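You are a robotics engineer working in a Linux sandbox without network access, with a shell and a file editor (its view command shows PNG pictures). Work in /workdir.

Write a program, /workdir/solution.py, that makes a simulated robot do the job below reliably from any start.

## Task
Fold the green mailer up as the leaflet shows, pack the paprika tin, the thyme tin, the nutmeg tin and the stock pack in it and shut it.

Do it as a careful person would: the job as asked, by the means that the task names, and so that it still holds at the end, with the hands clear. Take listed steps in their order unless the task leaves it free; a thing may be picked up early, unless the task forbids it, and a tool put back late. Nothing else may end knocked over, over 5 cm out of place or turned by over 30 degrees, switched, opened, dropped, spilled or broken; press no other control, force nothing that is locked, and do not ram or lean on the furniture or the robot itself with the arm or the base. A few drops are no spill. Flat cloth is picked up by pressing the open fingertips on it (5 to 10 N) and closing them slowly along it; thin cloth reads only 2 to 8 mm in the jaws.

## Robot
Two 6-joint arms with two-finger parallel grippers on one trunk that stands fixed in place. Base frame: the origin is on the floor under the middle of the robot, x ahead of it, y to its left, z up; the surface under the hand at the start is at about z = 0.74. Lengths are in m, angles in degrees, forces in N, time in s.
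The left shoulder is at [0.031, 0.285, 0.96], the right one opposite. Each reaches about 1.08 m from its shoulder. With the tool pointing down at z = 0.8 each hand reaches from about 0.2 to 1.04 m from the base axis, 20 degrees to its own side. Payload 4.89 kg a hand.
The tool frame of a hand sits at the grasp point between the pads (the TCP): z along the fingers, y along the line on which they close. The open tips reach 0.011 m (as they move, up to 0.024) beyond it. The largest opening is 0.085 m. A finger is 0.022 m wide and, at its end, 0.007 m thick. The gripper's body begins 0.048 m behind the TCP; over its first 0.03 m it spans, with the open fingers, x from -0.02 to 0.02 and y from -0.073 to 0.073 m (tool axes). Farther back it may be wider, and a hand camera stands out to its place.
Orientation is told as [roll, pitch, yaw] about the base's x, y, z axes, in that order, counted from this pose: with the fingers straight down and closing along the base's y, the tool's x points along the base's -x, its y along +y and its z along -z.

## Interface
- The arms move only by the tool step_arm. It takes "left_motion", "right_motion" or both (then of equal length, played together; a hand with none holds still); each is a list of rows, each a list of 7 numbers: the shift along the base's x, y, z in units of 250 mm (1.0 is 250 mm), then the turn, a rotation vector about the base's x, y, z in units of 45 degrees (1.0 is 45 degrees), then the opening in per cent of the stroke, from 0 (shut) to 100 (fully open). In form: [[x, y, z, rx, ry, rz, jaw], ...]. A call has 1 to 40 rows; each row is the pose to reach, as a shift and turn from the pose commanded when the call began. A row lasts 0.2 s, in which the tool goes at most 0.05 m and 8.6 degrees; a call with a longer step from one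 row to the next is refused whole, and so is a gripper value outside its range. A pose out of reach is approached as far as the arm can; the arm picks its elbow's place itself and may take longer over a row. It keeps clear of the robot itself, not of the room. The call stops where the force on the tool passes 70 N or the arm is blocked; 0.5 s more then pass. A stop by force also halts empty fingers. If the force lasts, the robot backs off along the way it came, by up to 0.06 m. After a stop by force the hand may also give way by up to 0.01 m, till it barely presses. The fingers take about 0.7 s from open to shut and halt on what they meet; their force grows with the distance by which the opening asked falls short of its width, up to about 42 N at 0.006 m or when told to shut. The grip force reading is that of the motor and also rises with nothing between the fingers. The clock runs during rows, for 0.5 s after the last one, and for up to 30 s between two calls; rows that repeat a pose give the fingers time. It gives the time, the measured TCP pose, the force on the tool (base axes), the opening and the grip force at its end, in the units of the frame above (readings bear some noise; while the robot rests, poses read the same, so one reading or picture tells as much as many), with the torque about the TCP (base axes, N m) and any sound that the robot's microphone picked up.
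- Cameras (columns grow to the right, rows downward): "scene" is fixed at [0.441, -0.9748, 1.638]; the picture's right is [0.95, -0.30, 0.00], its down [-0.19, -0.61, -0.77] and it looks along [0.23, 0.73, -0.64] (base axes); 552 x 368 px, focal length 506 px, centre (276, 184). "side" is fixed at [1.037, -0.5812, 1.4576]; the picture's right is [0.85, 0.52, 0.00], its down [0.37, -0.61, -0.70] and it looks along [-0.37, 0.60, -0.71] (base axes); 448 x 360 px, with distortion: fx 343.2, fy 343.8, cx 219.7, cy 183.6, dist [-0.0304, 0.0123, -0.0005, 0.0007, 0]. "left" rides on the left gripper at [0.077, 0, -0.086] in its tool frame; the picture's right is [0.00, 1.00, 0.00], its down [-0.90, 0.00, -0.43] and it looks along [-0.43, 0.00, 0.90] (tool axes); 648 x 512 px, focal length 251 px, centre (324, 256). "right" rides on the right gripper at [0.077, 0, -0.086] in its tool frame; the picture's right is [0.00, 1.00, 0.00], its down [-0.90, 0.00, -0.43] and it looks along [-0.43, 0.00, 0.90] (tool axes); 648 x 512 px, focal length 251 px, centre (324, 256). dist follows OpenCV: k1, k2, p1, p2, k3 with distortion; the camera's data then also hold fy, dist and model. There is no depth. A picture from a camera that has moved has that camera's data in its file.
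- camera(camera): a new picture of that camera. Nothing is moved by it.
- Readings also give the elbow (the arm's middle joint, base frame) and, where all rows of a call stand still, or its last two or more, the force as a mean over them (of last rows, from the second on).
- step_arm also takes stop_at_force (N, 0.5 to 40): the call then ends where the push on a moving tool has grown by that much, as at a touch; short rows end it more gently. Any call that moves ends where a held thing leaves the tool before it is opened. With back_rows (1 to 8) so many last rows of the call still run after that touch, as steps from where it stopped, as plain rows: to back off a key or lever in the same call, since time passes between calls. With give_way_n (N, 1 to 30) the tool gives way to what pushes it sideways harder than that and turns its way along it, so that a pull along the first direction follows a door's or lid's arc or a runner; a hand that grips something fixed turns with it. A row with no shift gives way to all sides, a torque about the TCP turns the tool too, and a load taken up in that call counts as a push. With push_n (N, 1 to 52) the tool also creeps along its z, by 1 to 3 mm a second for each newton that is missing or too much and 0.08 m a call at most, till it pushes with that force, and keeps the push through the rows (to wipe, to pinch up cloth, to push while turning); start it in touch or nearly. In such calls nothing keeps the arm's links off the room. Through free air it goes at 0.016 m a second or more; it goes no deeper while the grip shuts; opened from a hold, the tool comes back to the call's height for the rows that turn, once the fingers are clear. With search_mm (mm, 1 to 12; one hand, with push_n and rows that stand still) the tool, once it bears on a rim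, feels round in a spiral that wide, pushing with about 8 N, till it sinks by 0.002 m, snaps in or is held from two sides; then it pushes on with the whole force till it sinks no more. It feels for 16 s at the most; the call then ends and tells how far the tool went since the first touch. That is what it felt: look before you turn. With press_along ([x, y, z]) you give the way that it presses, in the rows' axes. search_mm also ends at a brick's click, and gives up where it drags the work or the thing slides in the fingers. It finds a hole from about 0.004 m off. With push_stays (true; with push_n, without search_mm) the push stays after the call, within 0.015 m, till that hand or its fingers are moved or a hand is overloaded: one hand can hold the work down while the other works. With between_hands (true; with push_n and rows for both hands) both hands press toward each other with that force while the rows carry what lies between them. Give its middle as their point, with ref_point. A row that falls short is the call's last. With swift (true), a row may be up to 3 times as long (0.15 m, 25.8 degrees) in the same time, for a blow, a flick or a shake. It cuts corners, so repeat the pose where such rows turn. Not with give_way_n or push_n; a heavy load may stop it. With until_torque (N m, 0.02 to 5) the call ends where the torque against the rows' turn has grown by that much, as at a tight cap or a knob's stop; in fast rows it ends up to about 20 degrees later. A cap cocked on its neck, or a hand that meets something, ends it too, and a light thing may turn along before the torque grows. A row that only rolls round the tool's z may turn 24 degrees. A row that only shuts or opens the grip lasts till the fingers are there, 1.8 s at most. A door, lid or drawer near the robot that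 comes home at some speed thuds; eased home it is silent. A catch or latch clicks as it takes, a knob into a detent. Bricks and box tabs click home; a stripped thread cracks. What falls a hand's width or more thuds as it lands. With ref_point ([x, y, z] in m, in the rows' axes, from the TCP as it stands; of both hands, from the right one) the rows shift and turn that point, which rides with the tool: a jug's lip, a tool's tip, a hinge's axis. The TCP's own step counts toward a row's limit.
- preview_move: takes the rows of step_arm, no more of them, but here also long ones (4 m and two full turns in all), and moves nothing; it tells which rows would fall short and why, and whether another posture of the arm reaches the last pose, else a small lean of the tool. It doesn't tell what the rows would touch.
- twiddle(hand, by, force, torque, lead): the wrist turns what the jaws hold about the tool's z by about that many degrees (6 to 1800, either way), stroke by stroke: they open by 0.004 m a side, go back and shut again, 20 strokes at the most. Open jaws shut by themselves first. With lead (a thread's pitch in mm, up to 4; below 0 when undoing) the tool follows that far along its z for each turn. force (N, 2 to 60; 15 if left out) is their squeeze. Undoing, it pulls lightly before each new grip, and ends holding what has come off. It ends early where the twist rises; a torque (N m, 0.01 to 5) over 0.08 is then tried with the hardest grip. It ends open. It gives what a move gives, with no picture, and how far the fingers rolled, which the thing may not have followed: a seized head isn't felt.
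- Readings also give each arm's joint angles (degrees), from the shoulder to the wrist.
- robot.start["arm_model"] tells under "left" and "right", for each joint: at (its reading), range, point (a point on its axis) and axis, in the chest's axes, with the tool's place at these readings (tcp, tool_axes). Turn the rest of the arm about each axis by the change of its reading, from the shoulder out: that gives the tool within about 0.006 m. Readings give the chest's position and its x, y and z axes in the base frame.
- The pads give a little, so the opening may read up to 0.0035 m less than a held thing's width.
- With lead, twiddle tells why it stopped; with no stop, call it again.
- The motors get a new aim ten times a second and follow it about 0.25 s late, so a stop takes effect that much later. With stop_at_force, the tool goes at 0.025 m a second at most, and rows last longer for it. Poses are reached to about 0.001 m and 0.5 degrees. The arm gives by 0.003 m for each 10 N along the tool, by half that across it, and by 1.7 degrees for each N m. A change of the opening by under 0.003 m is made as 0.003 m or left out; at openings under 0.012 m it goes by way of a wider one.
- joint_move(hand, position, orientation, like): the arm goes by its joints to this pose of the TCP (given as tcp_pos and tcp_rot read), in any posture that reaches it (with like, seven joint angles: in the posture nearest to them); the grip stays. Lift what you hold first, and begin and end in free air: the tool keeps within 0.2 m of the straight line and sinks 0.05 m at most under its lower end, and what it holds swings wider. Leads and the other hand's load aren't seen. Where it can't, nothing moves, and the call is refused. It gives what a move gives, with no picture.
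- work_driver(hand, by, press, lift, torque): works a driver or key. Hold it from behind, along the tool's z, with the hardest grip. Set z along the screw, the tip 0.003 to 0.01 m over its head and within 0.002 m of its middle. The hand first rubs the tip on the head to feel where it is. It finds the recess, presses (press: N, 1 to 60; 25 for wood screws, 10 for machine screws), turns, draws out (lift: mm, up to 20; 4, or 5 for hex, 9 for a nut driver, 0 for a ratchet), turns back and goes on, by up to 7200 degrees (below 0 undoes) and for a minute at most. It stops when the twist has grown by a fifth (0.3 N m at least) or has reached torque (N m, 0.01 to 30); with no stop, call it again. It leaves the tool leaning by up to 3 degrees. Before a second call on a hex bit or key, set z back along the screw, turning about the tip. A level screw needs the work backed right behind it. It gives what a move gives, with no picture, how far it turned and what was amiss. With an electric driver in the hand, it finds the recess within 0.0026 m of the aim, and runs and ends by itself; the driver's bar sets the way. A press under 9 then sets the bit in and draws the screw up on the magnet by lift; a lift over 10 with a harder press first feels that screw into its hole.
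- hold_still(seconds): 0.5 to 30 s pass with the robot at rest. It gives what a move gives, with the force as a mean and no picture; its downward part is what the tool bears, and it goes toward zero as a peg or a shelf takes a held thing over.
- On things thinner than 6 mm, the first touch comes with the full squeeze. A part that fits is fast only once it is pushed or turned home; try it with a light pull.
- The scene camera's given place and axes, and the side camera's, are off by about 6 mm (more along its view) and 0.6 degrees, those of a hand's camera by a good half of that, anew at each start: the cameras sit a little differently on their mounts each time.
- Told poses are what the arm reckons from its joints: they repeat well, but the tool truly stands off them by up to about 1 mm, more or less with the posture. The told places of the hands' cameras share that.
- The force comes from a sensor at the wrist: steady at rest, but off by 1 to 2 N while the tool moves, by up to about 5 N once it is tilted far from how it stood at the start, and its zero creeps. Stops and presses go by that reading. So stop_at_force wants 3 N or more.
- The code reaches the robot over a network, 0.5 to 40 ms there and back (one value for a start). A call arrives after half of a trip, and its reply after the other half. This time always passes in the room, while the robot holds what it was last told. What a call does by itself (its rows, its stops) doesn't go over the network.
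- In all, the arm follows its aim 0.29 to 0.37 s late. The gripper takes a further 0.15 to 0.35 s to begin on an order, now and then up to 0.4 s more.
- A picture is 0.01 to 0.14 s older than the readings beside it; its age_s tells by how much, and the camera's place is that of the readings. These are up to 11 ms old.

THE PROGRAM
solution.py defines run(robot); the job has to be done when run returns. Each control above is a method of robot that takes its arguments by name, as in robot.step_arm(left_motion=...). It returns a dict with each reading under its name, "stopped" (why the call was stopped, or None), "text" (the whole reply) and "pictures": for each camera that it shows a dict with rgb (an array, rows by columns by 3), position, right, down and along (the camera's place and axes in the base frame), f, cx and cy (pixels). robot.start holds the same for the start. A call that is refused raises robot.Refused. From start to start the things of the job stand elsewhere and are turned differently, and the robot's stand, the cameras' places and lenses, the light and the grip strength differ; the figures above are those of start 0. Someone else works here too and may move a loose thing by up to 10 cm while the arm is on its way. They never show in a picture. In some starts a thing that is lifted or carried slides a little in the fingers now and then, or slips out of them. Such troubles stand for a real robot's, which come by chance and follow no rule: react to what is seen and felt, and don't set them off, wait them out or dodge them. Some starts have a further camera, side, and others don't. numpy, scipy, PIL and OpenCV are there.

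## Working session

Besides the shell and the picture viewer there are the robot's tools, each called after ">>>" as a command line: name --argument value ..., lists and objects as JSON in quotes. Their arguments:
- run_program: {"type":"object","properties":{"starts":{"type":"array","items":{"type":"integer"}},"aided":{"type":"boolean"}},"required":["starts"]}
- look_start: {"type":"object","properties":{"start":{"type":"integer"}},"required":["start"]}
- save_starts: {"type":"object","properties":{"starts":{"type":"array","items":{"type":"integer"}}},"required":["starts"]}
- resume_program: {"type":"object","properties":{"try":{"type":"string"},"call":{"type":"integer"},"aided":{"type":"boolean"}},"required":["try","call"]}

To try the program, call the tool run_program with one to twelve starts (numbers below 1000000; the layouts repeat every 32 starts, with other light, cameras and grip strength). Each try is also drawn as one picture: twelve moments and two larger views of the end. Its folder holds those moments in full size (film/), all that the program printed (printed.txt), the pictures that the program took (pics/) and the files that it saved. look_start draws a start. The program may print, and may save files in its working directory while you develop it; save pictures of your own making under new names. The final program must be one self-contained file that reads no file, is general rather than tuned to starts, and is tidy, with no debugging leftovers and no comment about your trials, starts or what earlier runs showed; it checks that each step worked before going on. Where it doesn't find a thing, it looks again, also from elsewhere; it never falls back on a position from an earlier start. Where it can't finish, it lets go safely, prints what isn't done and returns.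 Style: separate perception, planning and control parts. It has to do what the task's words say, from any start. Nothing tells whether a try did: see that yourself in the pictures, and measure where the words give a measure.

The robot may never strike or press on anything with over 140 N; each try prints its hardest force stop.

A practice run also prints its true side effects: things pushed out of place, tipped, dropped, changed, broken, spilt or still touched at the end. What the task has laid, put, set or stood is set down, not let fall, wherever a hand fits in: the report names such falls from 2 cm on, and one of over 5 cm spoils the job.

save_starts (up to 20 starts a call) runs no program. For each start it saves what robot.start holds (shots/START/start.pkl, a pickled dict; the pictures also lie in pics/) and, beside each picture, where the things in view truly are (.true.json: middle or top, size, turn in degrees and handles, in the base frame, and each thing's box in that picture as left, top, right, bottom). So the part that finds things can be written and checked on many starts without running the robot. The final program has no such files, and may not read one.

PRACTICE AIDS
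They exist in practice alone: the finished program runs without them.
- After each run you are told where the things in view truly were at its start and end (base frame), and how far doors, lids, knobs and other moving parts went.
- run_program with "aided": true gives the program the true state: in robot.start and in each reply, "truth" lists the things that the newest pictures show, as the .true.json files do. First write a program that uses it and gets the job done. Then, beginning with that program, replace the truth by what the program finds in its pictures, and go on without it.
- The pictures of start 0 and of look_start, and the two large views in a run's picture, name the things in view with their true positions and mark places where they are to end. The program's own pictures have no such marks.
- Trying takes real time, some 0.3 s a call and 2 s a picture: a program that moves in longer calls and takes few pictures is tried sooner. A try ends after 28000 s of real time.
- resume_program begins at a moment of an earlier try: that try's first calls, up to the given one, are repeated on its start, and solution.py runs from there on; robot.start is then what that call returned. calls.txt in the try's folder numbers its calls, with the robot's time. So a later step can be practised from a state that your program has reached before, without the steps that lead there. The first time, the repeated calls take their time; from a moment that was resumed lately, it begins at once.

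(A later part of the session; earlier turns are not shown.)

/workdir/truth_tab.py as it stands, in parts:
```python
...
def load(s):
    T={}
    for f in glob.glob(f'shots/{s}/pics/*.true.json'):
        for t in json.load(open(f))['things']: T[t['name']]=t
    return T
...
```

```bash
cd /workdir && for r in 012 013 014; do echo == $r; sed -n '/^def run/,$p' runs/${r}_start26/solution.py; cat runs/${r}_start26/log.txt 2>/dev/null| cut -c1-170 | grep -v '^right_\|^left_' | head -24; done
```

```text
== 012
def run(robot):
    A=Arms(robot)
    c,M=A.frame(); W=lambda x,y,z:c+M@V(x,y,z)/1000
    yaw=A.T['green mailer']['yaw']+90
    RL=M@rot([1,0,0],-25)@rot([0,1,0],0)@tool([0,0,-1],[-1,0,0])
    L=lambda x,y,z:W(x,y,z)-RL@V(0,0,0.011)
    A.path({'left':[(L(-10,5,100),RL,100)]})
    A.path({'left':[(L(-10,5,14),RL,100)]})
    r=A.move('left',L(-10,5,0),stop_at_force=4,v=0.002)
    r=A.move('left',push_n=35,push_stays=True,press_along=[0,0,-1]); A.show('lpush')
    ori=lambda t:M@rot([1,0,0],t)@tool([0,0,-1],[-1,0,0])
    tip=V(-0.011,0,0.024)
    def T(y,z,t=0): return (W(30,y,z)-ori(t)@tip,ori(t),0)
    A.move('right',*T(-127,100)); A.move('right',*T(-127,5,1))
    r=A.move('right',*T(-127,-5,1),stop_at_force=3,v=0.001); A.show('rtouch','right side')
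    z0=(M.T@(A.p['right']+ori(1)@tip-c)*1000)[2]+.2; print(z0)
    for y in (-118,-115,-113,-112,-111,-110,-109,-108):
        r=A.move('right',*T(y,z0,1),v=0.002); A.show('edge %.1f'%y)
        if (M.T@r['right_force'])[1]<-11: break
    rad=-59-y
    arc=lambda a,r=rad,t=1:T(-59-r*np.cos(np.radians(a)),z0+r*np.sin(np.radians(a)),t)
    for a in (1,2,3,4,6,8,10):
        A.path({'right':[arc(a)]}); A.show('arc %d'%a)
    for a0 in (10,20,30,40):
        A.path({'right':[arc(a0+a) for a in (2.5,5,7.5,10)]}); A.show('arc %d'%(a0+10))
    A.move('right',*T(-130,z0+45,2)); A.show('free','right')
    if A.T['front wall']['now']<8: return
    A.move('right',*T(-130,8,20)); A.show('low')
    def push(a,r=45):  # tip on the outer face
        t=np.clip(110-a,20,45); a=np.radians(a); return T(-59-r*np.cos(a)-1.5*np.sin(a),1.5+r*np.sin(a)-1.5*np.cos(a),20)
    prev=20
    for a in (60,75,90,105,120,135):
        A.path({'right':[push(b) for b in np.linspace(prev,a,10)]}); A.show('push %d'%a)
        A.path({'right':[push(b) for b in np.linspace(a,max(20,a-75),8)]}); A.show('released'); prev=max(20,a-75)
        if a in(90,135):
            r=robot.hold_still(seconds=15); A.note(r); A.last=r; A.show('waited','right')
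   stopped: stopped in row 7 (left hand): the force on the tool changed by as much
lpush t6 l[-10.1,9.5,16.8] F[-1.6,-4.1,13.6] w86 r[233.3,-189.1,319.1] F[-0.4,-0.4,-0.3] w85  M [0.0,0.0,1.0] -89.0 0 
   stopped: stopped in row 8 (right hand): the force on the tool changed by as muc
rtouch t14 l[-10.0,9.3,16.5] F[-4.6,-10.4,34.5] w86 r[29.7,-138.4,23.9] F[1.4,-0.2,2.4] w0  M [0.0,0.0,1.0] -89.0 0 
0.29563178705673804
edge -118.0 t15 l[-10.0,9.4,16.5] F[-4.6,-10.5,35.0] w86 r[30.7,-129.1,23.9] F[-0.1,0.1,-0.3] w0  M [0.0,0.0,1.0] -89.0 0 
edge -115.0 t16 l[-9.8,9.7,16.4] F[-3.6,-9.0,33.7] w86 r[30.6,-127.4,24.1] F[0.7,-3.1,-0.5] w0  M [0.0,1.0,1.0] -89.0 0 
edge -113.0 t17 l[-9.2,10.9,16.2] F[-1.5,-5.8,32.8] w86 r[30.5,-126.0,23.8] F[-1.4,-5.1,-1.1] w0  M [1.0,2.0,1.0] -89.0 0 
edge -112.0 t18 l[-9.0,11.1,16.1] F[-2.2,-6.4,34.9] w86 r[30.5,-125.7,23.8] F[1.3,-7.4,-0.4] w0  M [1.0,2.0,1.0] -89.0 0 
edge -111.0 t19 l[-8.8,11.5,16.1] F[-1.4,-4.6,33.8] w86 r[30.8,-124.7,24.0] F[0.9,-8.1,1.1] w0  M [1.1,3.0,1.0] -88.0 0 
edge -110.0 t20 l[-8.7,11.9,16.0] F[-1.2,-3.2,33.1] w86 r[30.7,-124.1,24.1] F[0.3,-9.5,0.2] w0  M [1.1,4.0,1.0] -88.0 0 
edge -109.0 t21 l[-8.7,12.0,16.0] F[-0.8,-2.3,32.5] w86 r[30.8,-123.9,24.1] F[0.6,-11.9,2.7] w0  M [1.1,4.0,1.0] -88.0 0 
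arc 1 t22 l[-8.7,12.2,15.9] F[-1.0,-2.4,33.6] w86 r[30.9,-123.6,24.1] F[0.3,-11.2,0.1] w0  M [1.1,4.0,1.0] -88.0 0 
arc 2 t22 l[-8.7,12.2,15.9] F[-1.0,-2.6,33.5] w86 r[30.9,-123.6,24.3] F[1.8,-10.3,-1.7] w0  M [1.1,4.0,1.0] -88.0 0 
arc 3 t23 l[-8.7,12.2,15.9] F[-0.9,-2.5,33.6] w86 r[30.8,-123.6,25.6] F[1.7,-9.3,-1.8] w0  M [1.1,4.0,1.0] -88.0 0 FW=1.3
arc 4 t24 l[-8.8,12.2,15.9] F[-1.0,-2.3,33.7] w86 r[30.9,-123.3,26.4] F[1.4,-8.8,-1.5] w0  M [1.1,4.0,1.0] -88.0 0 FW=2.3
arc 6 t25 l[-8.8,12.2,15.9] F[-1.1,-2.6,33.6] w86 r[31.1,-123.3,27.1] F[1.8,-8.6,-1.9] w0  M [1.1,4.0,1.0] -88.0 0 FW=3.2
arc 8 t26 l[-8.7,12.3,15.9] F[-0.7,-2.1,33.5] w86 r[31.2,-123.0,29.0] F[0.1,-9.6,-2.1] w0  M [1.1,4.0,1.0] -88.0 0 FW=5.0
arc 10 t27 l[-8.7,12.4,15.9] F[-0.9,-2.2,33.5] w86 r[31.0,-122.8,30.5] F[1.9,-7.9,-2.0] w0  M [1.1,4.0,1.0] -88.0 0 FW=6.6
arc 20 t28 l[-8.8,12.6,15.8] F[-0.9,-1.8,33.9] w86 r[30.5,-117.3,41.4] F[-0.3,-0.1,-0.3] w0  M [1.1,4.0,1.0] -88.0 0 
arc 30 t30 l[-8.8,12.6,15.8] F[-0.7,-2.1,33.9] w86 r[30.6,-113.7,48.4] F[0.0,0.3,-0.2] w0  M [1.1,4.0,1.0] -88.0 0 
arc 40 t31 l[-8.8,12.6,15.8] F[-0.8,-2.1,33.9] w86 r[30.4,-108.6,55.9] F[-0.2,-0.3,-1.0] w0  M [1.1,4.0,1.0] -88.0 0 
arc 50 t33 l[-8.9,12.6,15.8] F[-0.7,-2.2,33.7] w86 r[30.9,-102.3,62.2] F[-0.3,0.2,-0.5] w0  M [1.1,4.0,1.0] -88.0 0 
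free t34 l[-8.9,12.6,15.8] F[-1.4,-1.2,33.1] w86 r[31.0,-141.4,69.0] F[0.0,0.6,-0.6] w0  M [1.1,4.0,1.0] -88.0 0 
== 013
def run(robot):
    A=Arms(robot)
    c,M=A.frame(); W=lambda x,y,z:c+M@V(x,y,z)/1000
    RL=M@rot([1,0,0],-20)@tool([0,0,-1],[-1,0,0])
    L=lambda x,y,z:W(x,y,z)-RL@V(0,0,0.011)
    A.path({'left':[(L(-10,5,100),RL,100)]})
    A.path({'left':[(L(-10,5,14),RL,100)]})
    r=A.move('left',L(-10,5,0),stop_at_force=4,v=0.002)
    r=A.move('left',push_n=45,push_stays=True,press_along=[0,0,-1]); A.show('lpush')
    # friction of the finger on card
    R=M@tool([0,0,-1],[-1,0,0])
    A.move('right',W(190,-10,80),R,0); A.move('right',W(190,-10,32)); A.move('right',W(190,-10,20),stop_at_force=3,v=.001)
    A.move('right',push_n=8); 
    A.move('right',A.p['right']+M@V(-.015,0,0),push_n=10,v=.001); A.show('drag')
    A.move('right',A.p['right']+M@V(-.005,0,0),push_n=10,v=.001); A.show('drag')
    A.move('right',W(190,-10,100))
    ori=lambda t:M@rot([1,0,0],t)@tool([0,0,-1],[0,-1,0])
    tip=V(0,0.0425,0.011)
    def T(y,z,t=0): return (W(30,y,z)-ori(t)@tip,ori(t),100)
    t0=4
    A.move('right',W(150,-110,100)); A.move('right',*T(-127,60,t0)); A.move('right',*T(-127,5,t0))
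    r=A.move('right',*T(-127,-5,t0),stop_at_force=3,v=0.001); A.show('rtouch','right side')
    z0=(M.T@(A.p['right']+ori(t0)@tip-c)*1000)[2]-.3; print(z0)
    for y in (-117,-113,-110,-108,-106,-104,-102,-100):
        r=A.move('right',*T(y,z0,t0),v=0.002); A.show('edge %.1f'%y)
        if (M.T@r['right_force'])[1]<-17: break
    rad=-59-y
    arc=lambda a:T(y+58*(1-np.cos(np.radians(a))),z0+58*np.sin(np.radians(a)),t0)
    for a in (3,6,9,12,15,18,21,25,30,35,40,45):
        A.path({'right':[arc(a)]}); A.show('arc %d'%a)
    A.cam('right')
    A.move('right',*T(-135,z0+30,t0),v=.004); A.show('free','right')
   stopped: stopped in row 7 (left hand): the force on the tool changed by as much
lpush t6 l[-10.0,9.0,16.2] F[-1.5,-3.9,13.4] w86 r[233.3,-189.1,319.1] F[-0.2,-0.2,0.2] w85  M [0.0,0.0,1.0] -89.0 0 
   stopped: stopped in row 9 (right hand): the force on the tool changed by as muc
drag t18 l[-9.5,9.0,15.5] F[-5.5,-12.3,45.2] w86 r[177.8,-9.1,26.0] F[4.8,0.0,9.7] w0  M [0.0,0.0,1.0] -89.0 0 
drag t20 l[-9.5,9.1,15.5] F[-5.2,-12.2,44.9] w86 r[172.7,-8.5,26.5] F[5.2,-0.9,10.8] w0  M [0.0,0.0,1.0] -89.0 0 
   stopped: stopped in row 3 (right hand): the force on the tool changed by as muc
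rtouch t28 l[-9.4,9.3,15.5] F[-4.8,-12.2,45.0] w86 r[27.1,-86.4,13.6] F[1.2,0.5,1.5] w85  M [0.0,1.0,1.0] -89.0 0 
-0.6378546869833299
edge -117.0 t30 l[-9.4,9.3,15.5] F[-4.5,-11.8,45.1] w86 r[30.4,-76.2,14.0] F[-0.5,-0.9,1.1] w85  M [0.0,1.0,1.0] -89.0 0 
edge -113.0 t31 l[-9.3,9.4,15.5] F[-4.8,-11.2,44.9] w86 r[30.1,-73.8,13.5] F[1.6,-6.3,2.1] w85  M [0.0,1.0,1.0] -89.0 0 
edge -110.0 t32 l[-9.0,11.0,15.4] F[-2.3,-6.3,41.5] w86 r[30.2,-71.4,13.6] F[1.8,-9.4,3.4] w86  M [1.1,3.0,1.0] -89.0 0 
edge -108.0 t33 l[-8.9,12.0,15.2] F[-1.8,-3.9,40.3] w86 r[30.4,-70.5,13.1] F[2.5,-12.0,3.4] w86  M [1.1,4.0,1.0] -89.0 0 
edge -106.0 t34 l[-9.1,12.8,15.0] F[-1.7,-1.3,39.5] w86 r[30.4,-68.9,13.3] F[1.7,-14.3,3.6] w86  M [1.1,5.0,1.0] -88.0 0 
edge -104.0 t35 l[-9.0,13.6,14.9] F[-1.3,1.6,37.4] w87 r[30.8,-67.5,13.2] F[2.8,-16.5,4.6] w86  M [1.1,6.0,1.0] -88.0 0 
edge -102.0 t36 l[-9.2,14.1,14.7] F[-1.8,3.1,37.2] w87 r[30.9,-66.4,12.9] F[2.8,-18.0,5.4] w86  M [1.1,7.0,1.0] -88.0 0 
arc 3 t37 l[-9.2,14.1,14.7] F[-1.9,2.6,37.3] w87 r[30.8,-66.4,13.6] F[3.5,-16.7,0.0] w86  M [1.1,7.0,1.0] -88.0 0 
arc 6 t38 l[-9.4,14.3,14.7] F[-1.9,3.2,37.0] w87 r[30.6,-66.0,16.2] F[4.5,-17.6,-0.4] w86  M [1.1,7.0,1.0] -88.0 0 FW=3.1
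arc 9 t38 l[-9.5,14.5,14.6] F[-2.1,4.0,36.2] w87 r[31.2,-65.0,20.1] F[3.1,-15.9,-1.0] w86  M [1.1,8.0,1.0] -88.0 0 FW=6.7
arc 12 t39 l[-9.5,14.5,14.5] F[-2.2,3.9,36.7] w87 r[31.1,-64.4,22.5] F[3.6,-14.5,-1.0] w86  M [1.1,8.0,1.0] -88.0 0 FW=8.9
arc 15 t40 l[-9.5,14.6,14.5] F[-2.3,3.7,36.4] w87 r[30.8,-63.7,25.8] F[3.3,-13.3,-1.4] w86  M [1.1,8.0,1.0] -88.0 0 FW=12.2
arc 18 t41 l[-9.5,14.6,14.5] F[-1.9,4.1,36.3] w87 r[31.1,-62.9,28.8] F[3.2,-15.3,-1.6] w86  M [1.1,8.0,1.0] -88.0 0 FW=15.0
arc 21 t42 l[-9.5,14.6,14.5] F[-1.8,4.0,36.0] w87 r[30.9,-61.8,32.1] F[3.9,-15.8,-0.4] w86  M [1.1,8.0,1.0] -88.0 0 FW=18.7
arc 25 t43 l[-9.5,14.6,14.5] F[-1.7,4.5,35.6] w87 r[30.9,-60.0,36.0] F[3.0,-15.4,-0.1] w86  M [1.1,8.0,1.0] -88.0 0 FW=23.0
arc 30 t44 l[-9.6,14.6,14.5] F[-2.4,4.2,36.6] w87 r[30.7,-57.4,41.4] F[2.4,-15.3,1.2] w86  M [1.1,8.0,1.0] -88.0 0 FW=28.8
== 014
def run(robot):
    A=Arms(robot)
    c,M=A.frame(); W=lambda x,y,z:c+M@V(x,y,z)/1000
    A.show('start')
    ori=lambda t:M@rot([1,0,0],t)@tool([0,0,-1],[-1,0,0])
    tip=V(-0.011,0,0.024)
    def T(y,z,t=0): return (W(30,y,z)-ori(t)@tip,ori(t),0)
    A.move('right',A.p['right']+V(-.02,0,.05)); A.move('right',*T(-135,70,35)); A.move('right',*T(-130,17,55)); A.show('low')
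    def push(a,r=45):  # tip on the outer face
        t=np.clip(100-a,30,55); a=np.radians(a); return T(-59-r*np.cos(a)-1.5*np.sin(a),1.5+r*np.sin(a)-1.5*np.cos(a),t)
    A.move('right',*T(-120,13,55))
    prev=20
    for a in (60,75,90,105,120,135,150):
        A.path({'right':[push(b) for b in np.linspace(prev,a,10)]}); A.show('push %d'%a)
        A.path({'right':[push(b) for b in np.linspace(a,max(20,a-60),8)]}); A.show('released'); prev=max(20,a-60)
        if a in(90,120):
            r=robot.hold_still(seconds=25); A.note(r); A.last=r; A.show('waited','right')
start t50 l[-10.8,6.9,14.3] F[-2.0,3.4,37.7] w87 r[27.7,-102.4,43.6] F[0.3,0.2,-0.2] w85  M [0.0,0.0,1.0] -88.0 0 FW=17.0
low t56 l[-10.8,6.9,14.3] F[-1.7,3.2,38.1] w87 r[29.9,-155.9,22.5] F[4.9,1.1,0.3] w0  M [0.0,0.0,1.0] -88.0 0 FW=17.0
   off by right 0.009491605998990663  [0.2, -40.8, 1.9]
right joints allow a turn about the tool's z of: [150.0, -190.0]

push 60 t59 l[-11.4,8.2,13.8] F[-3.8,9.5,34.1] w88 r[30.0,-112.5,58.5] F[6.7,-20.1,18.0] w0  M [0.1,4.0,1.0] -87.0 0 FW=52.9 LOW=0.7
released t62 l[-12.0,9.6,13.8] F[-4.8,15.1,32.1] w88 r[31.2,-129.6,22.4] F[13.1,-22.1,23.7] w0  M [-0.7,8.0,1.0] -85.0 0 FW=15.0 LOW=0.6
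push 75 t64 l[-12.0,9.0,12.8] F[-4.2,14.0,30.4] w88 r[29.8,-94.7,65.3] F[8.6,-25.8,30.2] w0  M [-2.5,13.1,1.0] -84.0 0 FW=55.3 LOW=0.7
released t66 l[-12.0,9.0,12.8] F[-4.1,12.4,31.6] w88 r[31.4,-124.1,22.2] F[11.5,-7.6,22.9] w0  M [-2.5,13.1,1.0] -84.0 0 FW=13.1 LOW=0.7
   off by right 0.010009759676542135  [0.0, -30.7, 2.0]
right joints allow a turn about the tool's z of: [150.0, -190.0]

push 90 t69 l[-12.0,8.7,12.4] F[-3.9,13.7,29.8] w88 r[28.6,-80.6,71.6] F[6.0,-20.6,36.7] w0  M [-2.5,15.1,1.0] -84.0 0 FW=67.7 LOW=0.8
   off by right 0.008114851242993536  ot: [0.2, -55.2, 1.4]
right joints allow a turn about the tool's z of: [150.0, -190.0]

released t72 l[-12.1,8.8,12.4] F[-4.0,12.0,30.9] w88 r[31.8,-118.7,22.3] F[8.2,3.7,29.1] w0  M [-3.4,17.1,1.0] -83.0 0 FW=11.0 LOW=0.7
waited t97 l[-12.0,8.4,12.4] F[-4.0,10.6,31.1] w88 r[31.8,-118.8,22.3] F[8.3,3.3,29.0] w0  M [-2.4,17.1,1.0] -83.0 0 FW=11.2 LOW=0.7
   off by right 0.01237993737903834  t: [0.0, -28.1, 2.5]
right joints allow a turn about the tool's z of: [150.0, -190.0]

push 105 t100 l[-11.9,8.4,12.4] F[-4.3,9.8,32.0] w88 r[29.2,-73.9,48.8] F[3.3,-7.7,-0.1] w0  M [-2.4,17.1,1.0] -83.0 0 FW=69.3 LOW=0.7
released t103 l[-11.9,8.3,12.4] F[-3.9,9.4,31.7] w88 r[30.1,-116.2,37.2] F[5.1,1.4,-0.7] w0  M [-2.4,17.1,1.0] -83.0 0 FW=35.1 LOW=0.7
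push 120 t106 l[-11.9,8.3,12.4] F[-3.9,9.4,31.8] w88 r[30.1,-57.8,57.7] F[2.6,-4.2,1.9] w0  M [-2.4,17.1,1.0] -83.0 0 FW=96.1 LOW=0.7
```

```bash
cd /workdir && cat > ortho_all.py <<'E'
import pickle,cv2,numpy as np,sys
def proj(c,P):
    d=P-np.array(c['position']); z=d@np.array(c['along']); return c['cx']+c['f']*(d@np.array(c['right']))/z, c['cy']+c.get('fy',c['f'])*(d@np.array(c['down']))/z, z
ims=[]
for s in range(32):
    st=pickle.load(open(f'shots/{s}/start.pkl','rb')); c=st['pictures']['scene']
    xs=np.arange(1.25,0.35,-.004); ys=np.arange(.6,-.6,-.004); X,Y=np.meshgrid(xs,ys,indexing='ij')
    u,v,z=proj(c,np.stack([X,Y,X*0+.74],-1)); im=cv2.remap(np.ascontiguousarray(c['rgb'][...,::-1]),u.astype('f4'),v.astype('f4'),cv2.INTER_LINEAR)
    for x in(.5,.6,.9,1.0): r=int((1.25-x)/.004); im[r,::4]=(0,0,255)
    cv2.putText(im,str(s),(3,14),0,.5,(0,255,255),1); ims.append(im)
ims+=[ims[0]*0]*3
cv2.imwrite('pics/m.png',np.vstack([np.hstack(ims[i:i+5]) for i in range(0,35,5)]))
E
python ortho_all.py
```

```text
(no output)
```

View /workdir/pics/m.png

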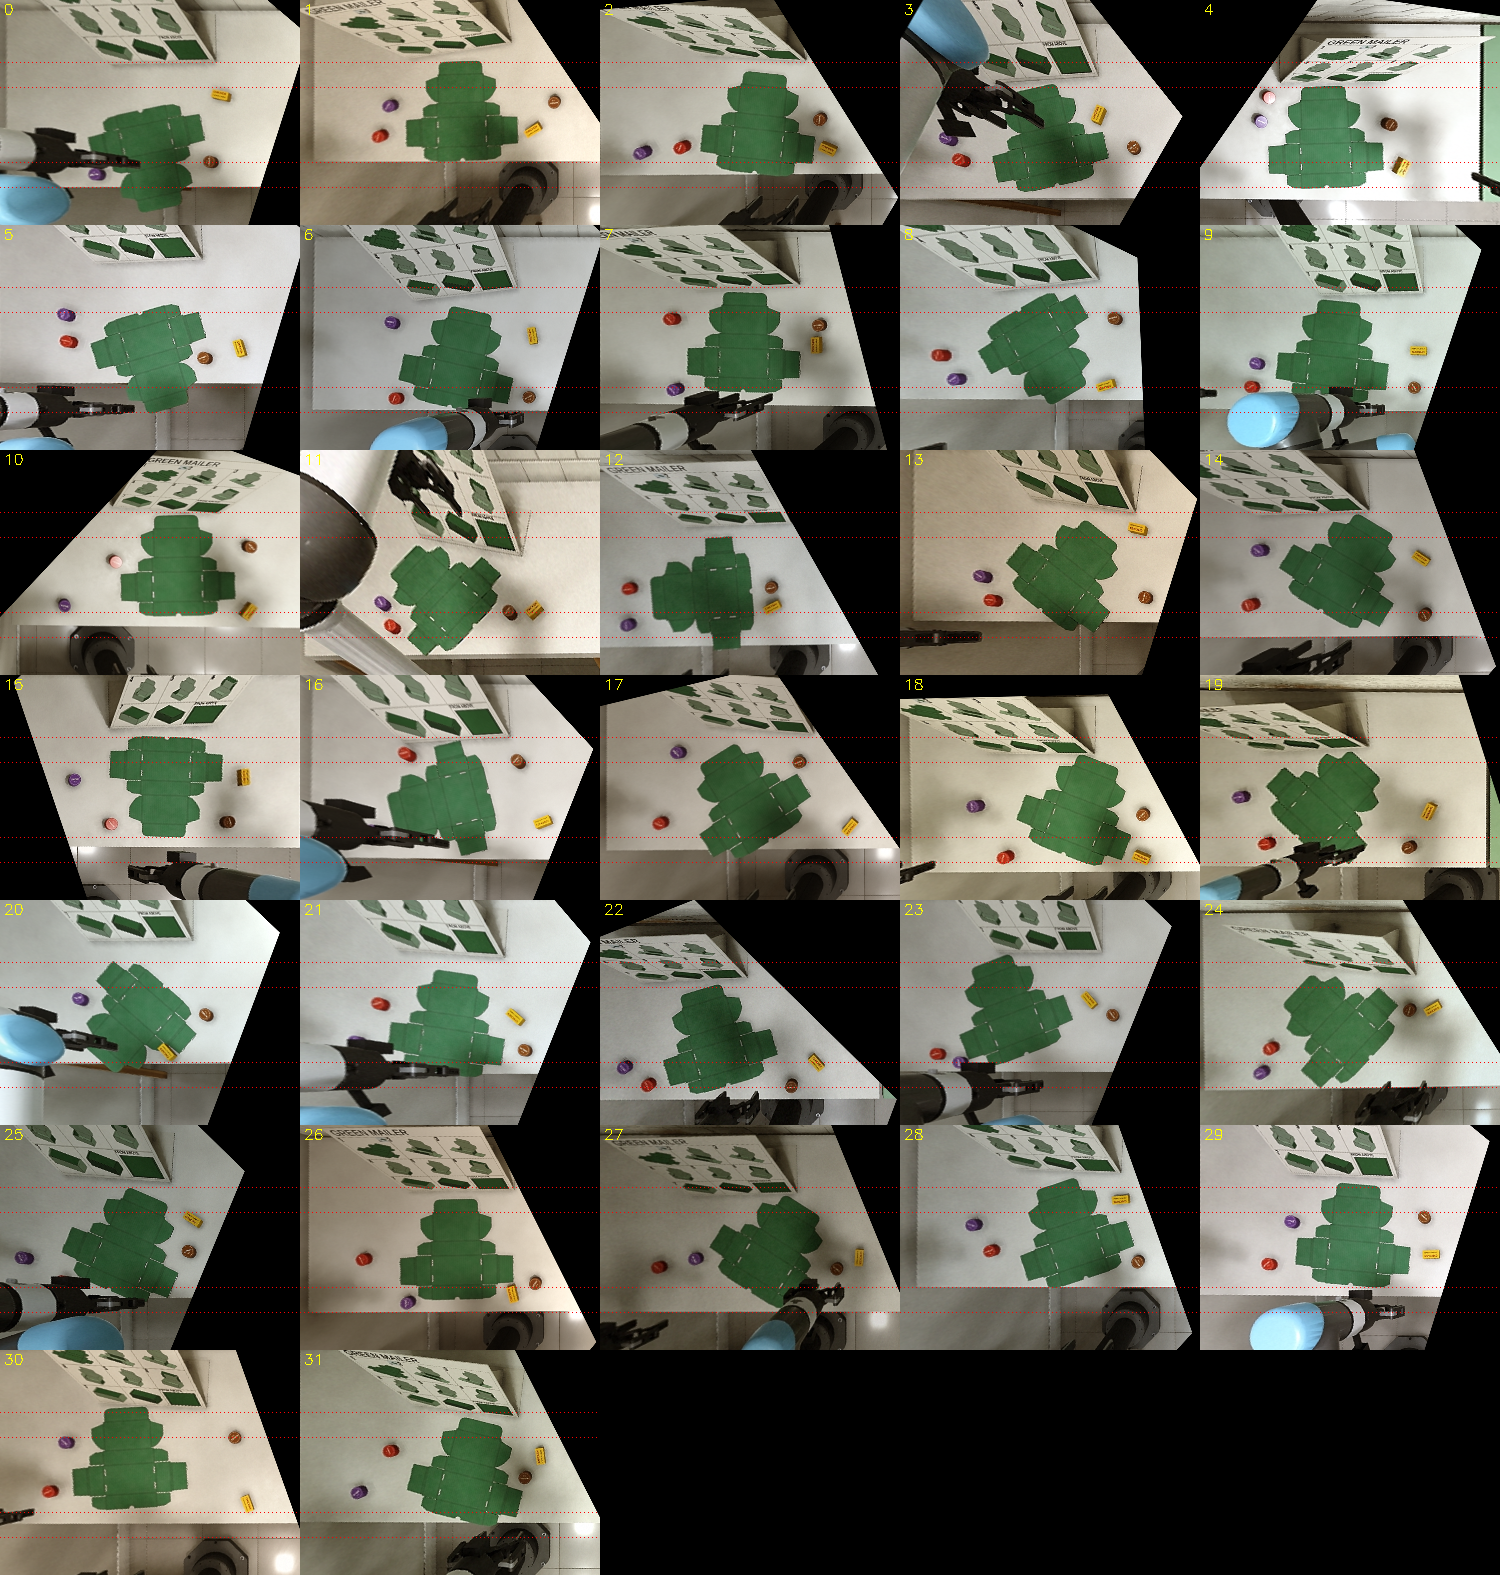

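```bash
cd /workdir
cat > dev.py <<'E'
import numpy as np, cv2, time, pickle, builtins
from scipy.spatial.transform import Rotation as Rot
np.set_printoptions(precision=1,suppress=True,linewidth=160)
_log=open('log.txt','w')
def print(*a): builtins.print(*a,file=_log,flush=True)
H=('left','right'); SIDE={'left':-1,'right':1}; HAND={-1:'left',1:'right'}
def V(*a): return np.array(a,float)
def rot(ax,deg): return Rot.from_rotvec(np.array(ax,float)/np.linalg.norm(ax)*np.radians(deg)).as_matrix()
X,Y,Z=np.eye(3)
def rpy(r,p,y): return Rot.from_euler('xyz',[r,p,y],degrees=True).as_matrix()@np.diag([-1.,1,-1])
def cs(a): return V(np.cos(np.radians(a)),np.sin(np.radians(a)))
def tipz(w): return -33.2+np.sqrt(57.5**2-(w/2-5.7)**2)
DOWN=np.array([[0,-1,0],[-1,0,0],[0,0,-1.]])   # camera toward the mailer's front, jaws along x
def ori(spin=0,lx=0,ly=0): return rot(X,-ly)@rot(Y,lx)@rot(Z,spin)@DOWN
class Arms:
    """all in mm, base frame"""
    def __init__(s,robot):
        s.r=robot; s.T={}; s.p={}; s.R={}; s.n=0; s.t0=time.time(); s.note(robot.start)
        for h in H: s.sync(h)
        s.w={h:min(85,max(0,robot.start[h+'_width']*1000)) for h in H}
        s.w={h:0 if w<1.5 else 85 if w>83 else w for h,w in s.w.items()}
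        s.frame()
    def note(s,r):
        if 'left_tcp_pos' in r: s.last=r
        if 'truth' in r:
            t=r['truth']; t=t['things'] if isinstance(t,dict) else t
            s.fresh=[x['name'].replace('green mailer ','') for x in t]
            for x in t: s.T[x['name'].replace('green mailer ','')]=x
    def sync(s,h): s.p[h]=np.array(s.last[h+'_tcp_pos'])*1000; s.R[h]=rpy(*s.last[h+'_tcp_rot'])
    def truth_frame(s):
        m=s.T['green mailer']; c=V(*m['centre'][:2],0.74)*1000; a=m['yaw']
        num=0;den=0
        for n,t in s.T.items():
            k={'left outer wall':(-103.3,0),'right outer wall':(103.3,0),'front wall':(0,-59),'back wall':(0,59)}.get(n)
            if k and n in s.fresh:
                d=(rot(Z,a).T@(V(*t['pivot'])*1000-c))[:2]; num+=k[0]*d[1]-k[1]*d[0]; den+=k[0]**2+k[1]**2
        return c,a+np.clip(np.degrees(num/(den+1e4)),-.5,.5)
    def frame(s): s.c,s.a=s.truth_frame(); s.M=rot(Z,s.a)
    def P(s,pt,R,w=0,ref=None):
        """pose with the tip's middle (or ref = (x,y,z from the tip) in tool axes) at the mailer point pt"""
        o=V(0,0,tipz(w))+(0 if ref is None else V(*ref))
        return (s.c+s.M@(V(*pt)-R@o),s.M@R,w)
    def path(s,paths,v=40,wv=8,**kw):
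        N=len(next(iter(paths.values()))); cur={h:(s.p[h],s.R[h],s.w[h]) for h in paths}; P={h:[] for h in paths}
        for i in range(N):
            n=1; seg={}
            for h in paths:
                p,R,j=paths[h][i]; p0,R0,j0=cur[h]
                p=p0 if p is None else np.array(p,float); R=R0 if R is None else R; j=j0 if j is None else j
                rv=Rot.from_matrix(R@R0.T).as_rotvec()
                n=int(max(n,np.ceil(np.linalg.norm(p-p0)/v),np.ceil(np.degrees(np.linalg.norm(rv))/wv))); seg[h]=(p0,R0,p-p0,rv,j); cur[h]=(p,R,j)
            for h in paths:
                p0,R0,d,rv,j=seg[h]
                P[h]+=[(p0+d*k/n,Rot.from_rotvec(rv*k/n).as_matrix()@R0,j) for k in range(1,n+1)]
        n=len(next(iter(P.values()))); a=0; again=0
        while a<n:
            args={h+'_motion':[[float(x) for x in(*((p-s.p[h])/250),*(Rot.from_matrix(R@s.R[h].T).as_rotvec(degrees=True)/45),j/.85)] for p,R,j in P[h][a:a+40]] for h in P}
            r=s.r.step_arm(**args,**kw); s.n+=1; s.note(r)
            for h in P: s.p[h],s.R[h],s.w[h]=P[h][a:a+40][-1]
            if r['stopped']:
                for h in P: s.sync(h)
                if 'held thing left' in r['stopped'] and again<3:
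                    print('   (left the tool)'); k=int(r['stopped'].split('row ')[1].split()[0])
                    return s.path({h:P[h][min(a+k-1,n-1):] for h in P},v=v,wv=wv,**kw)
                if 'changed by' not in r['stopped']: print('   stopped:',r['stopped'][:150])
                break
            for h in P:
                e=np.linalg.norm(s.p[h]-V(*r[h+'_tcp_pos'])*1000)
                if 'push_n' in kw or 'give_way_n' in kw: s.sync(h)
                elif e>9: print('   off by',h,round(e),r['text'][:200].replace('\n',' ')); s.sync(h)
            a+=40
        return r
    def go(s,h,*poses,**kw): return s.path({h:list(poses)},**kw)
    def shift(s,h,d,w=None,**kw): return s.go(h,(s.p[h]+s.M@V(*d),None,w),**kw)
    def jaw(s,h,w,n=3): return s.go(h,*[(None,None,w)]*n)
    def wait(s,t): r=s.r.hold_still(seconds=t); s.n+=1; s.note(r)
    def press(s,h,f): return s.go(h,(None,None,None),push_n=f,push_stays=True,press_along=[0,0,-1])
    def cam(s,c):
        r=s.r.camera(camera=c); s.n+=1; s.note(r); return r['pictures'][c]
    def tip(s,h):
        r=s.last; return s.M.T@(V(*r[h+'_tcp_pos'])*1000+rpy(*r[h+'_tcp_rot'])@V(0,0,tipz(r[h+'_width']*1000))-s.c)
    def F(s,h): return s.M.T@s.last[h+'_force']
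    def ang(s,k): return {''.join(w[0] for w in n.split()).upper():t.get('now') for n,t in s.T.items()}.get(k)
    def show(s,tag='',cam=None,only=None):
        r=s.last
        for c in (cam or '').split(): s.cam(c)
        ab=lambda n:''.join(w[0] for w in n.split()).upper(); f=lambda v:','.join('%.0f'%x for x in v)
        c,a=s.truth_frame(); m=s.T['green mailer']
        snd=[l for l in r['text'].split('\n') if 'sound' in l.lower() or 'click' in l.lower() or 'thud' in l.lower()]
        print('#%d'%s.n,tag,'t%.0f'%r['time'],' '.join('%s(%s) F(%s) w%.0f'%(h[0],f(s.tip(h)),f(s.F(h)),r[h+'_width']*1000) for h in H),
          '| M(%s) %.1f%s'%(f((s.M.T@(c-s.c))[:2]),a-s.a,' tilt%s'%m['tilt'] if m['tilt'] else ''),
          ' '.join('%s=%.0f%s'%(ab(n),t['now'],'' if n in s.fresh else '?') for n,t in sorted(s.T.items()) if 'now' in t and abs(t['now'])>1.5 and (not only or any(o in ab(n) for o in only.split()))),*snd)
E
cat > e1.py <<'E'
def drag(A,h,goal,yaw,at=(0,40),f=12):
    A.frame(); R=ori(0)
    A.go(h,A.P((*at,60),R,85),A.P((*at,10),R,85)); A.go(h,A.P((*at,-3),R,85),v=1,stop_at_force=3)
    A.go(h,(None,None,None),push_n=f)
    p=A.p[h].copy(); R0=A.R[h]; d=(yaw-A.a+180)%360-180
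    q=V(*goal,0)+rot(Z,d)@(p-A.c); q[2]=p[2]
    A.go(h,(q,rot(Z,d)@R0,None),v=8,wv=3,push_n=f); A.shift(h,(0,0,15),v=5); A.shift(h,(0,0,60))
    A.frame(); print('dragged',A.c,A.a,'goal',goal,yaw)
def hold(A,h,pt,R,w,f):
    A.go(h,A.P((*pt,80),R,w),A.P((*pt,10),R,w)); A.go(h,A.P((*pt,-4),R,w),v=1,stop_at_force=3); A.press(h,f)
def run(robot):
    A=Arms(robot); edge=555
    drag(A,'left',(edge+79,0),-70); drag(A,'left',(edge+79,0),-90); drag(A,'left',(edge+79,0),-90)
    hold(A,'left',(-45,22),ori(0,0,25),85,25); A.show('held')
    def out(a,r=50,x=45):
        c,s=cs(a); t=np.interp(a,[0,60,145],[45,45,15]); R=ori(90,12,-t)
        return A.P((x,-59-r*c-7*s,1.5+r*s-7*c),R,0,(0,0,-5.5))
    R=ori(90,12,-45)
    A.go('right',A.P((60,-160,100),R,0),A.P((45,-160,-25),R,0)); A.show('low')
    A.go('right',A.P((45,-100,-25),R,0),v=8); A.show('in')
    A.go('right',A.P((45,-100,-5),R,0),v=5); A.show('up')
    for a in (20,40,60,80,100,120,135,145):
        A.go('right',*[out(b) for b in (a-10,a)],v=6); A.show('push %d'%a)
    A.wait(8); A.show('dwell','side right')
    A.go('right',*[out(b) for b in range(135,50,-10)],v=10); A.show('released','right')
    print('wall',time.time()-A.t0)
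E
cat dev.py e1.py > solution.py
```

```text
(no output)
```

>>> run_program --starts '[30]' --aided true

```text
start 30: the program ran to its end; ended at 66 s after 39 calls; force stops 0; side effects: spice box is still touched; picture: runs/018_start30/film.png
truly, at the start (base frame, m): green mailer middle [0.737, 0.07, 0.741], turned -87.0 degrees; paprika tin middle [0.69, 0.374, 0.75], turned 116.0 degrees; green mailer inside top [0.741, 0.071, 0.743], turned -87.0 degrees; thyme tin middle [0.881, 0.312, 0.75], turned -131.0 degrees; nutmeg tin middle [0.9, -0.347, 0.75], turned 127.0 degrees; stock pack middle [0.641, -0.396, 0.749], turned -160.0 degrees; green mailer left front ear middle [0.643, 0.191, 0.741], turned to -0.0 degrees (shut 90.0, open 0.0); green mailer left wall top middle [0.727, 0.235, 0.741], turned to 0.0 degrees (shut 90.0, open 0.0); green mailer left inner wall middle [0.725, 0.267, 0.741], turned to 0.0 degrees (shut 90.0, open 0.0); green mailer left outer wall middle [0.729, 0.203, 0.741], turned to -0.0 degrees (shut 90.0, open 0.0); green mailer left back ear middle [0.816, 0.201, 0.741], turned to 0.0 degrees (shut 90.0, open 0.0); green mailer front wall middle [0.65, 0.065, 0.741], turned to 0.0 degrees (shut 90.0, open 0.0); green mailer back wall middle [0.825, 0.076, 0.741], turned to -0.0 degrees (shut 90.0, open 0.0); green mailer left lid wing middle [0.906, 0.194, 0.741], turned to 0.0 degrees (shut 90.0, open 0.0); green mailer lid middle [0.911, 0.081, 0.741], turned to -0.0 degrees (shut 90.0, open 0.0); green mailer right front ear middle [0.658, -0.061, 0.741], turned to -0.0 degrees (shut 90.0, open 0.0)
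truly, at the end (base frame, m): green mailer middle [0.647, -0.004, 0.741], turned -74.0 degrees; paprika tin middle [0.69, 0.374, 0.75], turned 116.0 degrees; green mailer inside top [0.651, -0.003, 0.743], turned -74.0 degrees; thyme tin middle [0.881, 0.312, 0.75], turned -131.0 degrees; nutmeg tin middle [0.9, -0.347, 0.75], turned 127.0 degrees; stock pack middle [0.641, -0.396, 0.749], turned -160.0 degrees; green mailer front wall middle [0.587, -0.022, 0.77], turned to 82.9 degrees (shut 90.0, open 0.0); green mailer back wall middle [0.731, 0.021, 0.742], turned to 0.0 degrees (shut 90.0, open 0.0); green mailer left outer wall middle [0.61, 0.123, 0.742], turned to 0.1 degrees (shut 90.0, open 0.0); green mailer right front ear middle [0.622, -0.143, 0.769], turned to -0.7 degrees (shut 90.0, open 0.0); green mailer left back ear middle [0.695, 0.141, 0.742], turned to 0.1 degrees (shut 90.0, open 0.0); green mailer left front ear middle [0.551, 0.099, 0.769], turned to -0.7 degrees (shut 90.0, open 0.0); green mailer left wall top middle [0.601, 0.154, 0.742], turned to 0.0 degrees (shut 90.0, open 0.0); green mailer right outer wall middle [0.684, -0.131, 0.742], turned to 0.1 degrees (shut 90.0, open 0.0); green mailer left inner wall middle [0.592, 0.185, 0.742], turned to -0.0 degrees (shut 90.0, open 0.0); green mailer lid middle [0.814, 0.045, 0.742], turned to -0.0 degrees (shut 90.0, open 0.0)
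truly, parts that move: green mailer left front ear turns from 90 (shut) to 0 (open) degrees: -0 at the start, -11.6 to -0 on the way, -0.7 at the end; green mailer left wall top turns from 90 (shut) to 0 (open) degrees: 0 at the start, 0 to 0 on the way, 0 at the end; green mailer left inner wall turns from 90 (shut) to 0 (open) degrees: 0 at the start, 0 to 0 on the way, -0 at the end; green mailer left outer wall turns from 90 (shut) to 0 (open) degrees: -0 at the start, -0 to 1.2 on the way, 0.1 at the end; green mailer left back ear turns from 90 (shut) to 0 (open) degrees: 0 at the start, 0 to 0.1 on the way, 0.1 at the end; green mailer front wall turns from 90 (shut) to 0 (open) degrees: 0 at the start, 0 to 140.3 on the way, 82.9 at the end; green mailer back wall turns from 90 (shut) to 0 (open) degrees: -0 at the start, -0 to 5.6 on the way, 0 at the end; green mailer left lid wing turns from 90 (shut) to 0 (open) degrees: 0 at the start, 0 to 0 on the way, 0 at the end
```

```bash
cd /workdir && cat > lg <<'E'
#!/bin/bash
d=$(ls -d /workdir/runs/* | tail -1); echo $d; cat $d/log.txt | cut -c1-${1:-230}
E
chmod +x lg; ./lg
```

```text
/workdir/runs/018_start30
   (left the tool)
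dragged [637.   8. 740.] -71.75552856596461 goal (634, 0) -70
   (left the tool)
dragged [642.  -1. 740.] -74.9853442173139 goal (634, 0) -90
dragged [642.  -3. 740.] -75.36909815683892 goal (634, 0) -90
#23 held t36 l(-45,21,8) F(-3,-1,15) w86 r(130,-145,329) F(0,0,-0) w85 | M(0,0) -0.3 
#24 low t40 l(-45,21,7) F(-4,-4,25) w86 r(45,-161,-24) F(0,-2,-3) w0 | M(0,0) -0.3 
#25 in t42 l(-45,22,7) F(-2,-1,24) w86 r(45,-104,-25) F(0,-15,-4) w0 | M(1,2) 0.5 FW=3
#26 up t44 l(-45,22,8) F(-3,-2,26) w86 r(45,-104,-9) F(-1,-12,-13) w0 | M(1,2) 0.5 tilt1 FW=14
#27 push 20 t45 l(-45,23,9) F(-2,-2,27) w86 r(44,-105,8) F(1,-3,-8) w0 | M(2,3) 0.7 tilt4 BW=4 FW=19
#28 push 40 t47 l(-45,23,10) F(-2,-2,25) w86 r(44,-98,24) F(1,-3,-8) w0 | M(2,3) 0.5 tilt5 BW=5 FW=32
#29 push 60 t48 l(-45,23,10) F(-2,-2,26) w86 r(44,-87,37) F(1,-5,-8) w0 | M(2,3) 0.9 tilt6 BW=6 FW=48
#30 push 80 t50 l(-45,23,10) F(-1,-1,24) w86 r(44,-72,45) F(1,-5,-7) w0 | M(2,4) 1.2 tilt5 BW=5 FW=72
#31 push 100 t51 l(-45,23,7) F(-4,-2,25) w86 r(44,-55,48) F(0,-5,-4) w0 | M(2,4) 1.3 FW=97
#32 push 120 t52 l(-44,23,7) F(-3,-1,25) w86 r(44,-39,46) F(-0,-5,-1) w0 | M(2,4) 1.4 FW=116
#33 push 135 t54 l(-44,23,7) F(-3,-1,25) w86 r(44,-27,39) F(-0,-4,0) w0 | M(2,4) 1.4 FW=132
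#34 push 145 t55 l(-44,23,7) F(-2,-0,24) w86 r(44,-21,35) F(-1,-8,5) w0 | M(2,5) 1.5 FW=139 LFE=-8 RFE=-8
#37 dwell t64 l(-44,23,7) F(-3,-0,24) w86 r(44,-21,34) F(-1,-6,4) w0 | M(2,5) 1.6 FW=140 LFE=-12 RFE=-12
#39 released t66 l(-44,23,7) F(-3,-1,24) w86 r(44,-90,35) F(-0,-2,-2) w0 | M(2,5) 1.6 FW=83
wall 99.68099594116211
```

```bash
cd /workdir && cat > e2.py <<'E'
def drag(A,goal,yaw,f=10,w=30):
    A.frame(); R=ori(0); at={'left':(-135,0),'right':(135,0)}
    A.path({h:[A.P((*at[h],50),R,w),A.P((*at[h],8),R,w)] for h in H})
    A.path({h:[A.P((*at[h],3),R,w),A.P((*at[h],1),R,w)] for h in H},v=3)
    A.path({h:[(None,None,None)]*3 for h in H},push_n=f); A.show('pressed')
    d=(yaw-A.a+180)%360-180; P={h:[] for h in H}; g=V(*goal,740)
    for k in np.linspace(0,1,6)[1:]:
        for h in H: P[h].append((A.c+(g-A.c)*k+rot(Z,d*k+1e-9)@(A.p[h]-A.c),rot(Z,d*k+1e-9)@A.R[h],None))
    A.path(P,v=20,wv=6,push_n=f); A.show('moved')
    A.path({h:[(A.p[h]+V(0,0,10),None,None),(A.p[h]+V(0,0,50),None,None)] for h in H})
    A.frame(); print('dragged',A.c,A.a,'goal',goal,yaw)
def hold(A,h,pt,R,w,f):
    A.go(h,A.P((*pt,80),R,w),A.P((*pt,14),R,w),A.P((*pt,10),R,w)); A.go(h,A.P((*pt,-4),R,w),v=1.5,stop_at_force=3); A.press(h,f)
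def front(A):
    A.go('right',A.P((150,-100,100),ori(45),0))
    hold(A,'left',(-35,5),ori(0,0,25),85,35); A.show('held')
    def out(a,r=50,x=50):
        c,s=cs(a); t=np.interp(a,[0,60,145],[45,45,20]); R=ori(90,15,-t)
        return A.P((x,-59-r*c-7*s,1.5+r*s-7*c),R,0,(0,0,-5.5))
    R=ori(90,15,-45)
    A.go('right',A.P((60,-160,60),R,0),A.P((50,-160,-25),R,0),A.P((50,-125,-25),R,0))
    A.go('right',A.P((50,-100,-20),R,0),A.P((50,-100,-5),R,0),v=8); A.show('up')
    A.go('right',*[out(b) for b in range(20,121,10)],v=12); A.show('push')
    A.go('right',*[out(b) for b in (130,140,146,150)],v=12); A.show('push')
    A.wait(6); A.show('dwell')
    A.go('right',*[out(b) for b in range(135,60,-15)]); A.show('released')
    A.shift('right',(0,-20,60),w=85)
def back(A):
    A.frame(); R=ori(90,0,5); ref=(0,-42.5,0)
    print((A.M.T@A.P((0,0,0),R,85)[1])[:,1])
    A.shift('left',(0,0,20)); hold(A,'left',(-45,10),ori(0,0,-15),85,25); A.show('held')
    A.go('right',A.P((150,-60,150),ori(90),85),A.P((150,200,100),ori(90),85))
def run(robot):
    A=Arms(robot); edge=555
    drag(A,(edge+79,0),-60); drag(A,(edge+79,0),-90); drag(A,(edge+79,0),-90)
    front(A); back(A); A.show('end','right side scene')
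    print('wall',time.time()-A.t0)
E
cat dev.py e2.py > solution.py
```

```text
(no output)
```

>>> run_program --starts '[30]' --aided true

```text
start 30: the program ran to its end; ended at 57 s after 34 calls; force stops 0; side effects: spice box is still touched; picture: runs/019_start30/film.png
truly, at the start (base frame, m): green mailer middle [0.737, 0.07, 0.741], turned -87.0 degrees; paprika tin middle [0.69, 0.374, 0.75], turned 116.0 degrees; green mailer inside top [0.741, 0.071, 0.743], turned -87.0 degrees; thyme tin middle [0.881, 0.312, 0.75], turned -131.0 degrees; nutmeg tin middle [0.9, -0.347, 0.75], turned 127.0 degrees; stock pack middle [0.641, -0.396, 0.749], turned -160.0 degrees; green mailer left front ear middle [0.643, 0.191, 0.741], turned to -0.0 degrees (shut 90.0, open 0.0); green mailer left wall top middle [0.727, 0.235, 0.741], turned to 0.0 degrees (shut 90.0, open 0.0); green mailer left inner wall middle [0.725, 0.267, 0.741], turned to 0.0 degrees (shut 90.0, open 0.0); green mailer left outer wall middle [0.729, 0.203, 0.741], turned to -0.0 degrees (shut 90.0, open 0.0); green mailer left back ear middle [0.816, 0.201, 0.741], turned to 0.0 degrees (shut 90.0, open 0.0); green mailer front wall middle [0.65, 0.065, 0.741], turned to 0.0 degrees (shut 90.0, open 0.0); green mailer back wall middle [0.825, 0.076, 0.741], turned to -0.0 degrees (shut 90.0, open 0.0); green mailer left lid wing middle [0.906, 0.194, 0.741], turned to 0.0 degrees (shut 90.0, open 0.0); green mailer lid middle [0.911, 0.081, 0.741], turned to -0.0 degrees (shut 90.0, open 0.0); green mailer right front ear middle [0.658, -0.061, 0.741], turned to -0.0 degrees (shut 90.0, open 0.0)
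truly, at the end (base frame, m): green mailer middle [0.638, 0.0, 0.741], turned -89.0 degrees; paprika tin middle [0.69, 0.374, 0.75], turned 116.0 degrees; green mailer inside top [0.642, 0.0, 0.743], turned -89.0 degrees; thyme tin middle [0.881, 0.312, 0.75], turned -131.0 degrees; nutmeg tin middle [0.9, -0.347, 0.75], turned 127.0 degrees; stock pack middle [0.641, -0.396, 0.749], turned -160.0 degrees; green mailer front wall middle [0.577, -0.002, 0.77], turned to 85.4 degrees (shut 90.0, open 0.0); green mailer left outer wall middle [0.635, 0.132, 0.742], turned to 0.0 degrees (shut 90.0, open 0.0); green mailer back wall middle [0.727, 0.002, 0.741], turned to -0.0 degrees (shut 90.0, open 0.0); green mailer left front ear middle [0.569, 0.124, 0.769], turned to -11.7 degrees (shut 90.0, open 0.0); green mailer right lid wing middle [0.817, -0.109, 0.742], turned to 0.0 degrees (shut 90.0, open 0.0); green mailer left back ear middle [0.722, 0.128, 0.742], turned to 0.0 degrees (shut 90.0, open 0.0); green mailer left wall top middle [0.634, 0.165, 0.742], turned to 0.2 degrees (shut 90.0, open 0.0); green mailer left inner wall middle [0.633, 0.196, 0.742], turned to 0.0 degrees (shut 90.0, open 0.0); green mailer right back ear middle [0.728, -0.124, 0.742], turned to 0.0 degrees (shut 90.0, open 0.0); green mailer lid middle [0.813, 0.004, 0.741], turned to 0.0 degrees (shut 90.0, open 0.0)
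truly, parts that move: green mailer left front ear turns from 90 (shut) to 0 (open) degrees: -0 at the start, -27.2 to -0 on the way, -11.7 at the end; green mailer left wall top turns from 90 (shut) to 0 (open) degrees: 0 at the start, 0 to 0.2 on the way, 0.2 at the end; green mailer left inner wall turns from 90 (shut) to 0 (open) degrees: 0 at the start, 0 to 0 on the way, 0 at the end; green mailer left outer wall turns from 90 (shut) to 0 (open) degrees: -0 at the start, -0 to -0 on the way, 0 at the end; green mailer left back ear turns from 90 (shut) to 0 (open) degrees: 0 at the start, 0 to 0 on the way, 0 at the end; green mailer front wall turns from 90 (shut) to 0 (open) degrees: 0 at the start, 0 to 146.1 on the way, 85.4 at the end; green mailer back wall turns from 90 (shut) to 0 (open) degrees: -0 at the start, -0 to -0 on the way, -0 at the end; green mailer left lid wing turns from 90 (shut) to 0 (open) degrees: 0 at the start, 0 to 0 on the way, 0 at the end
```

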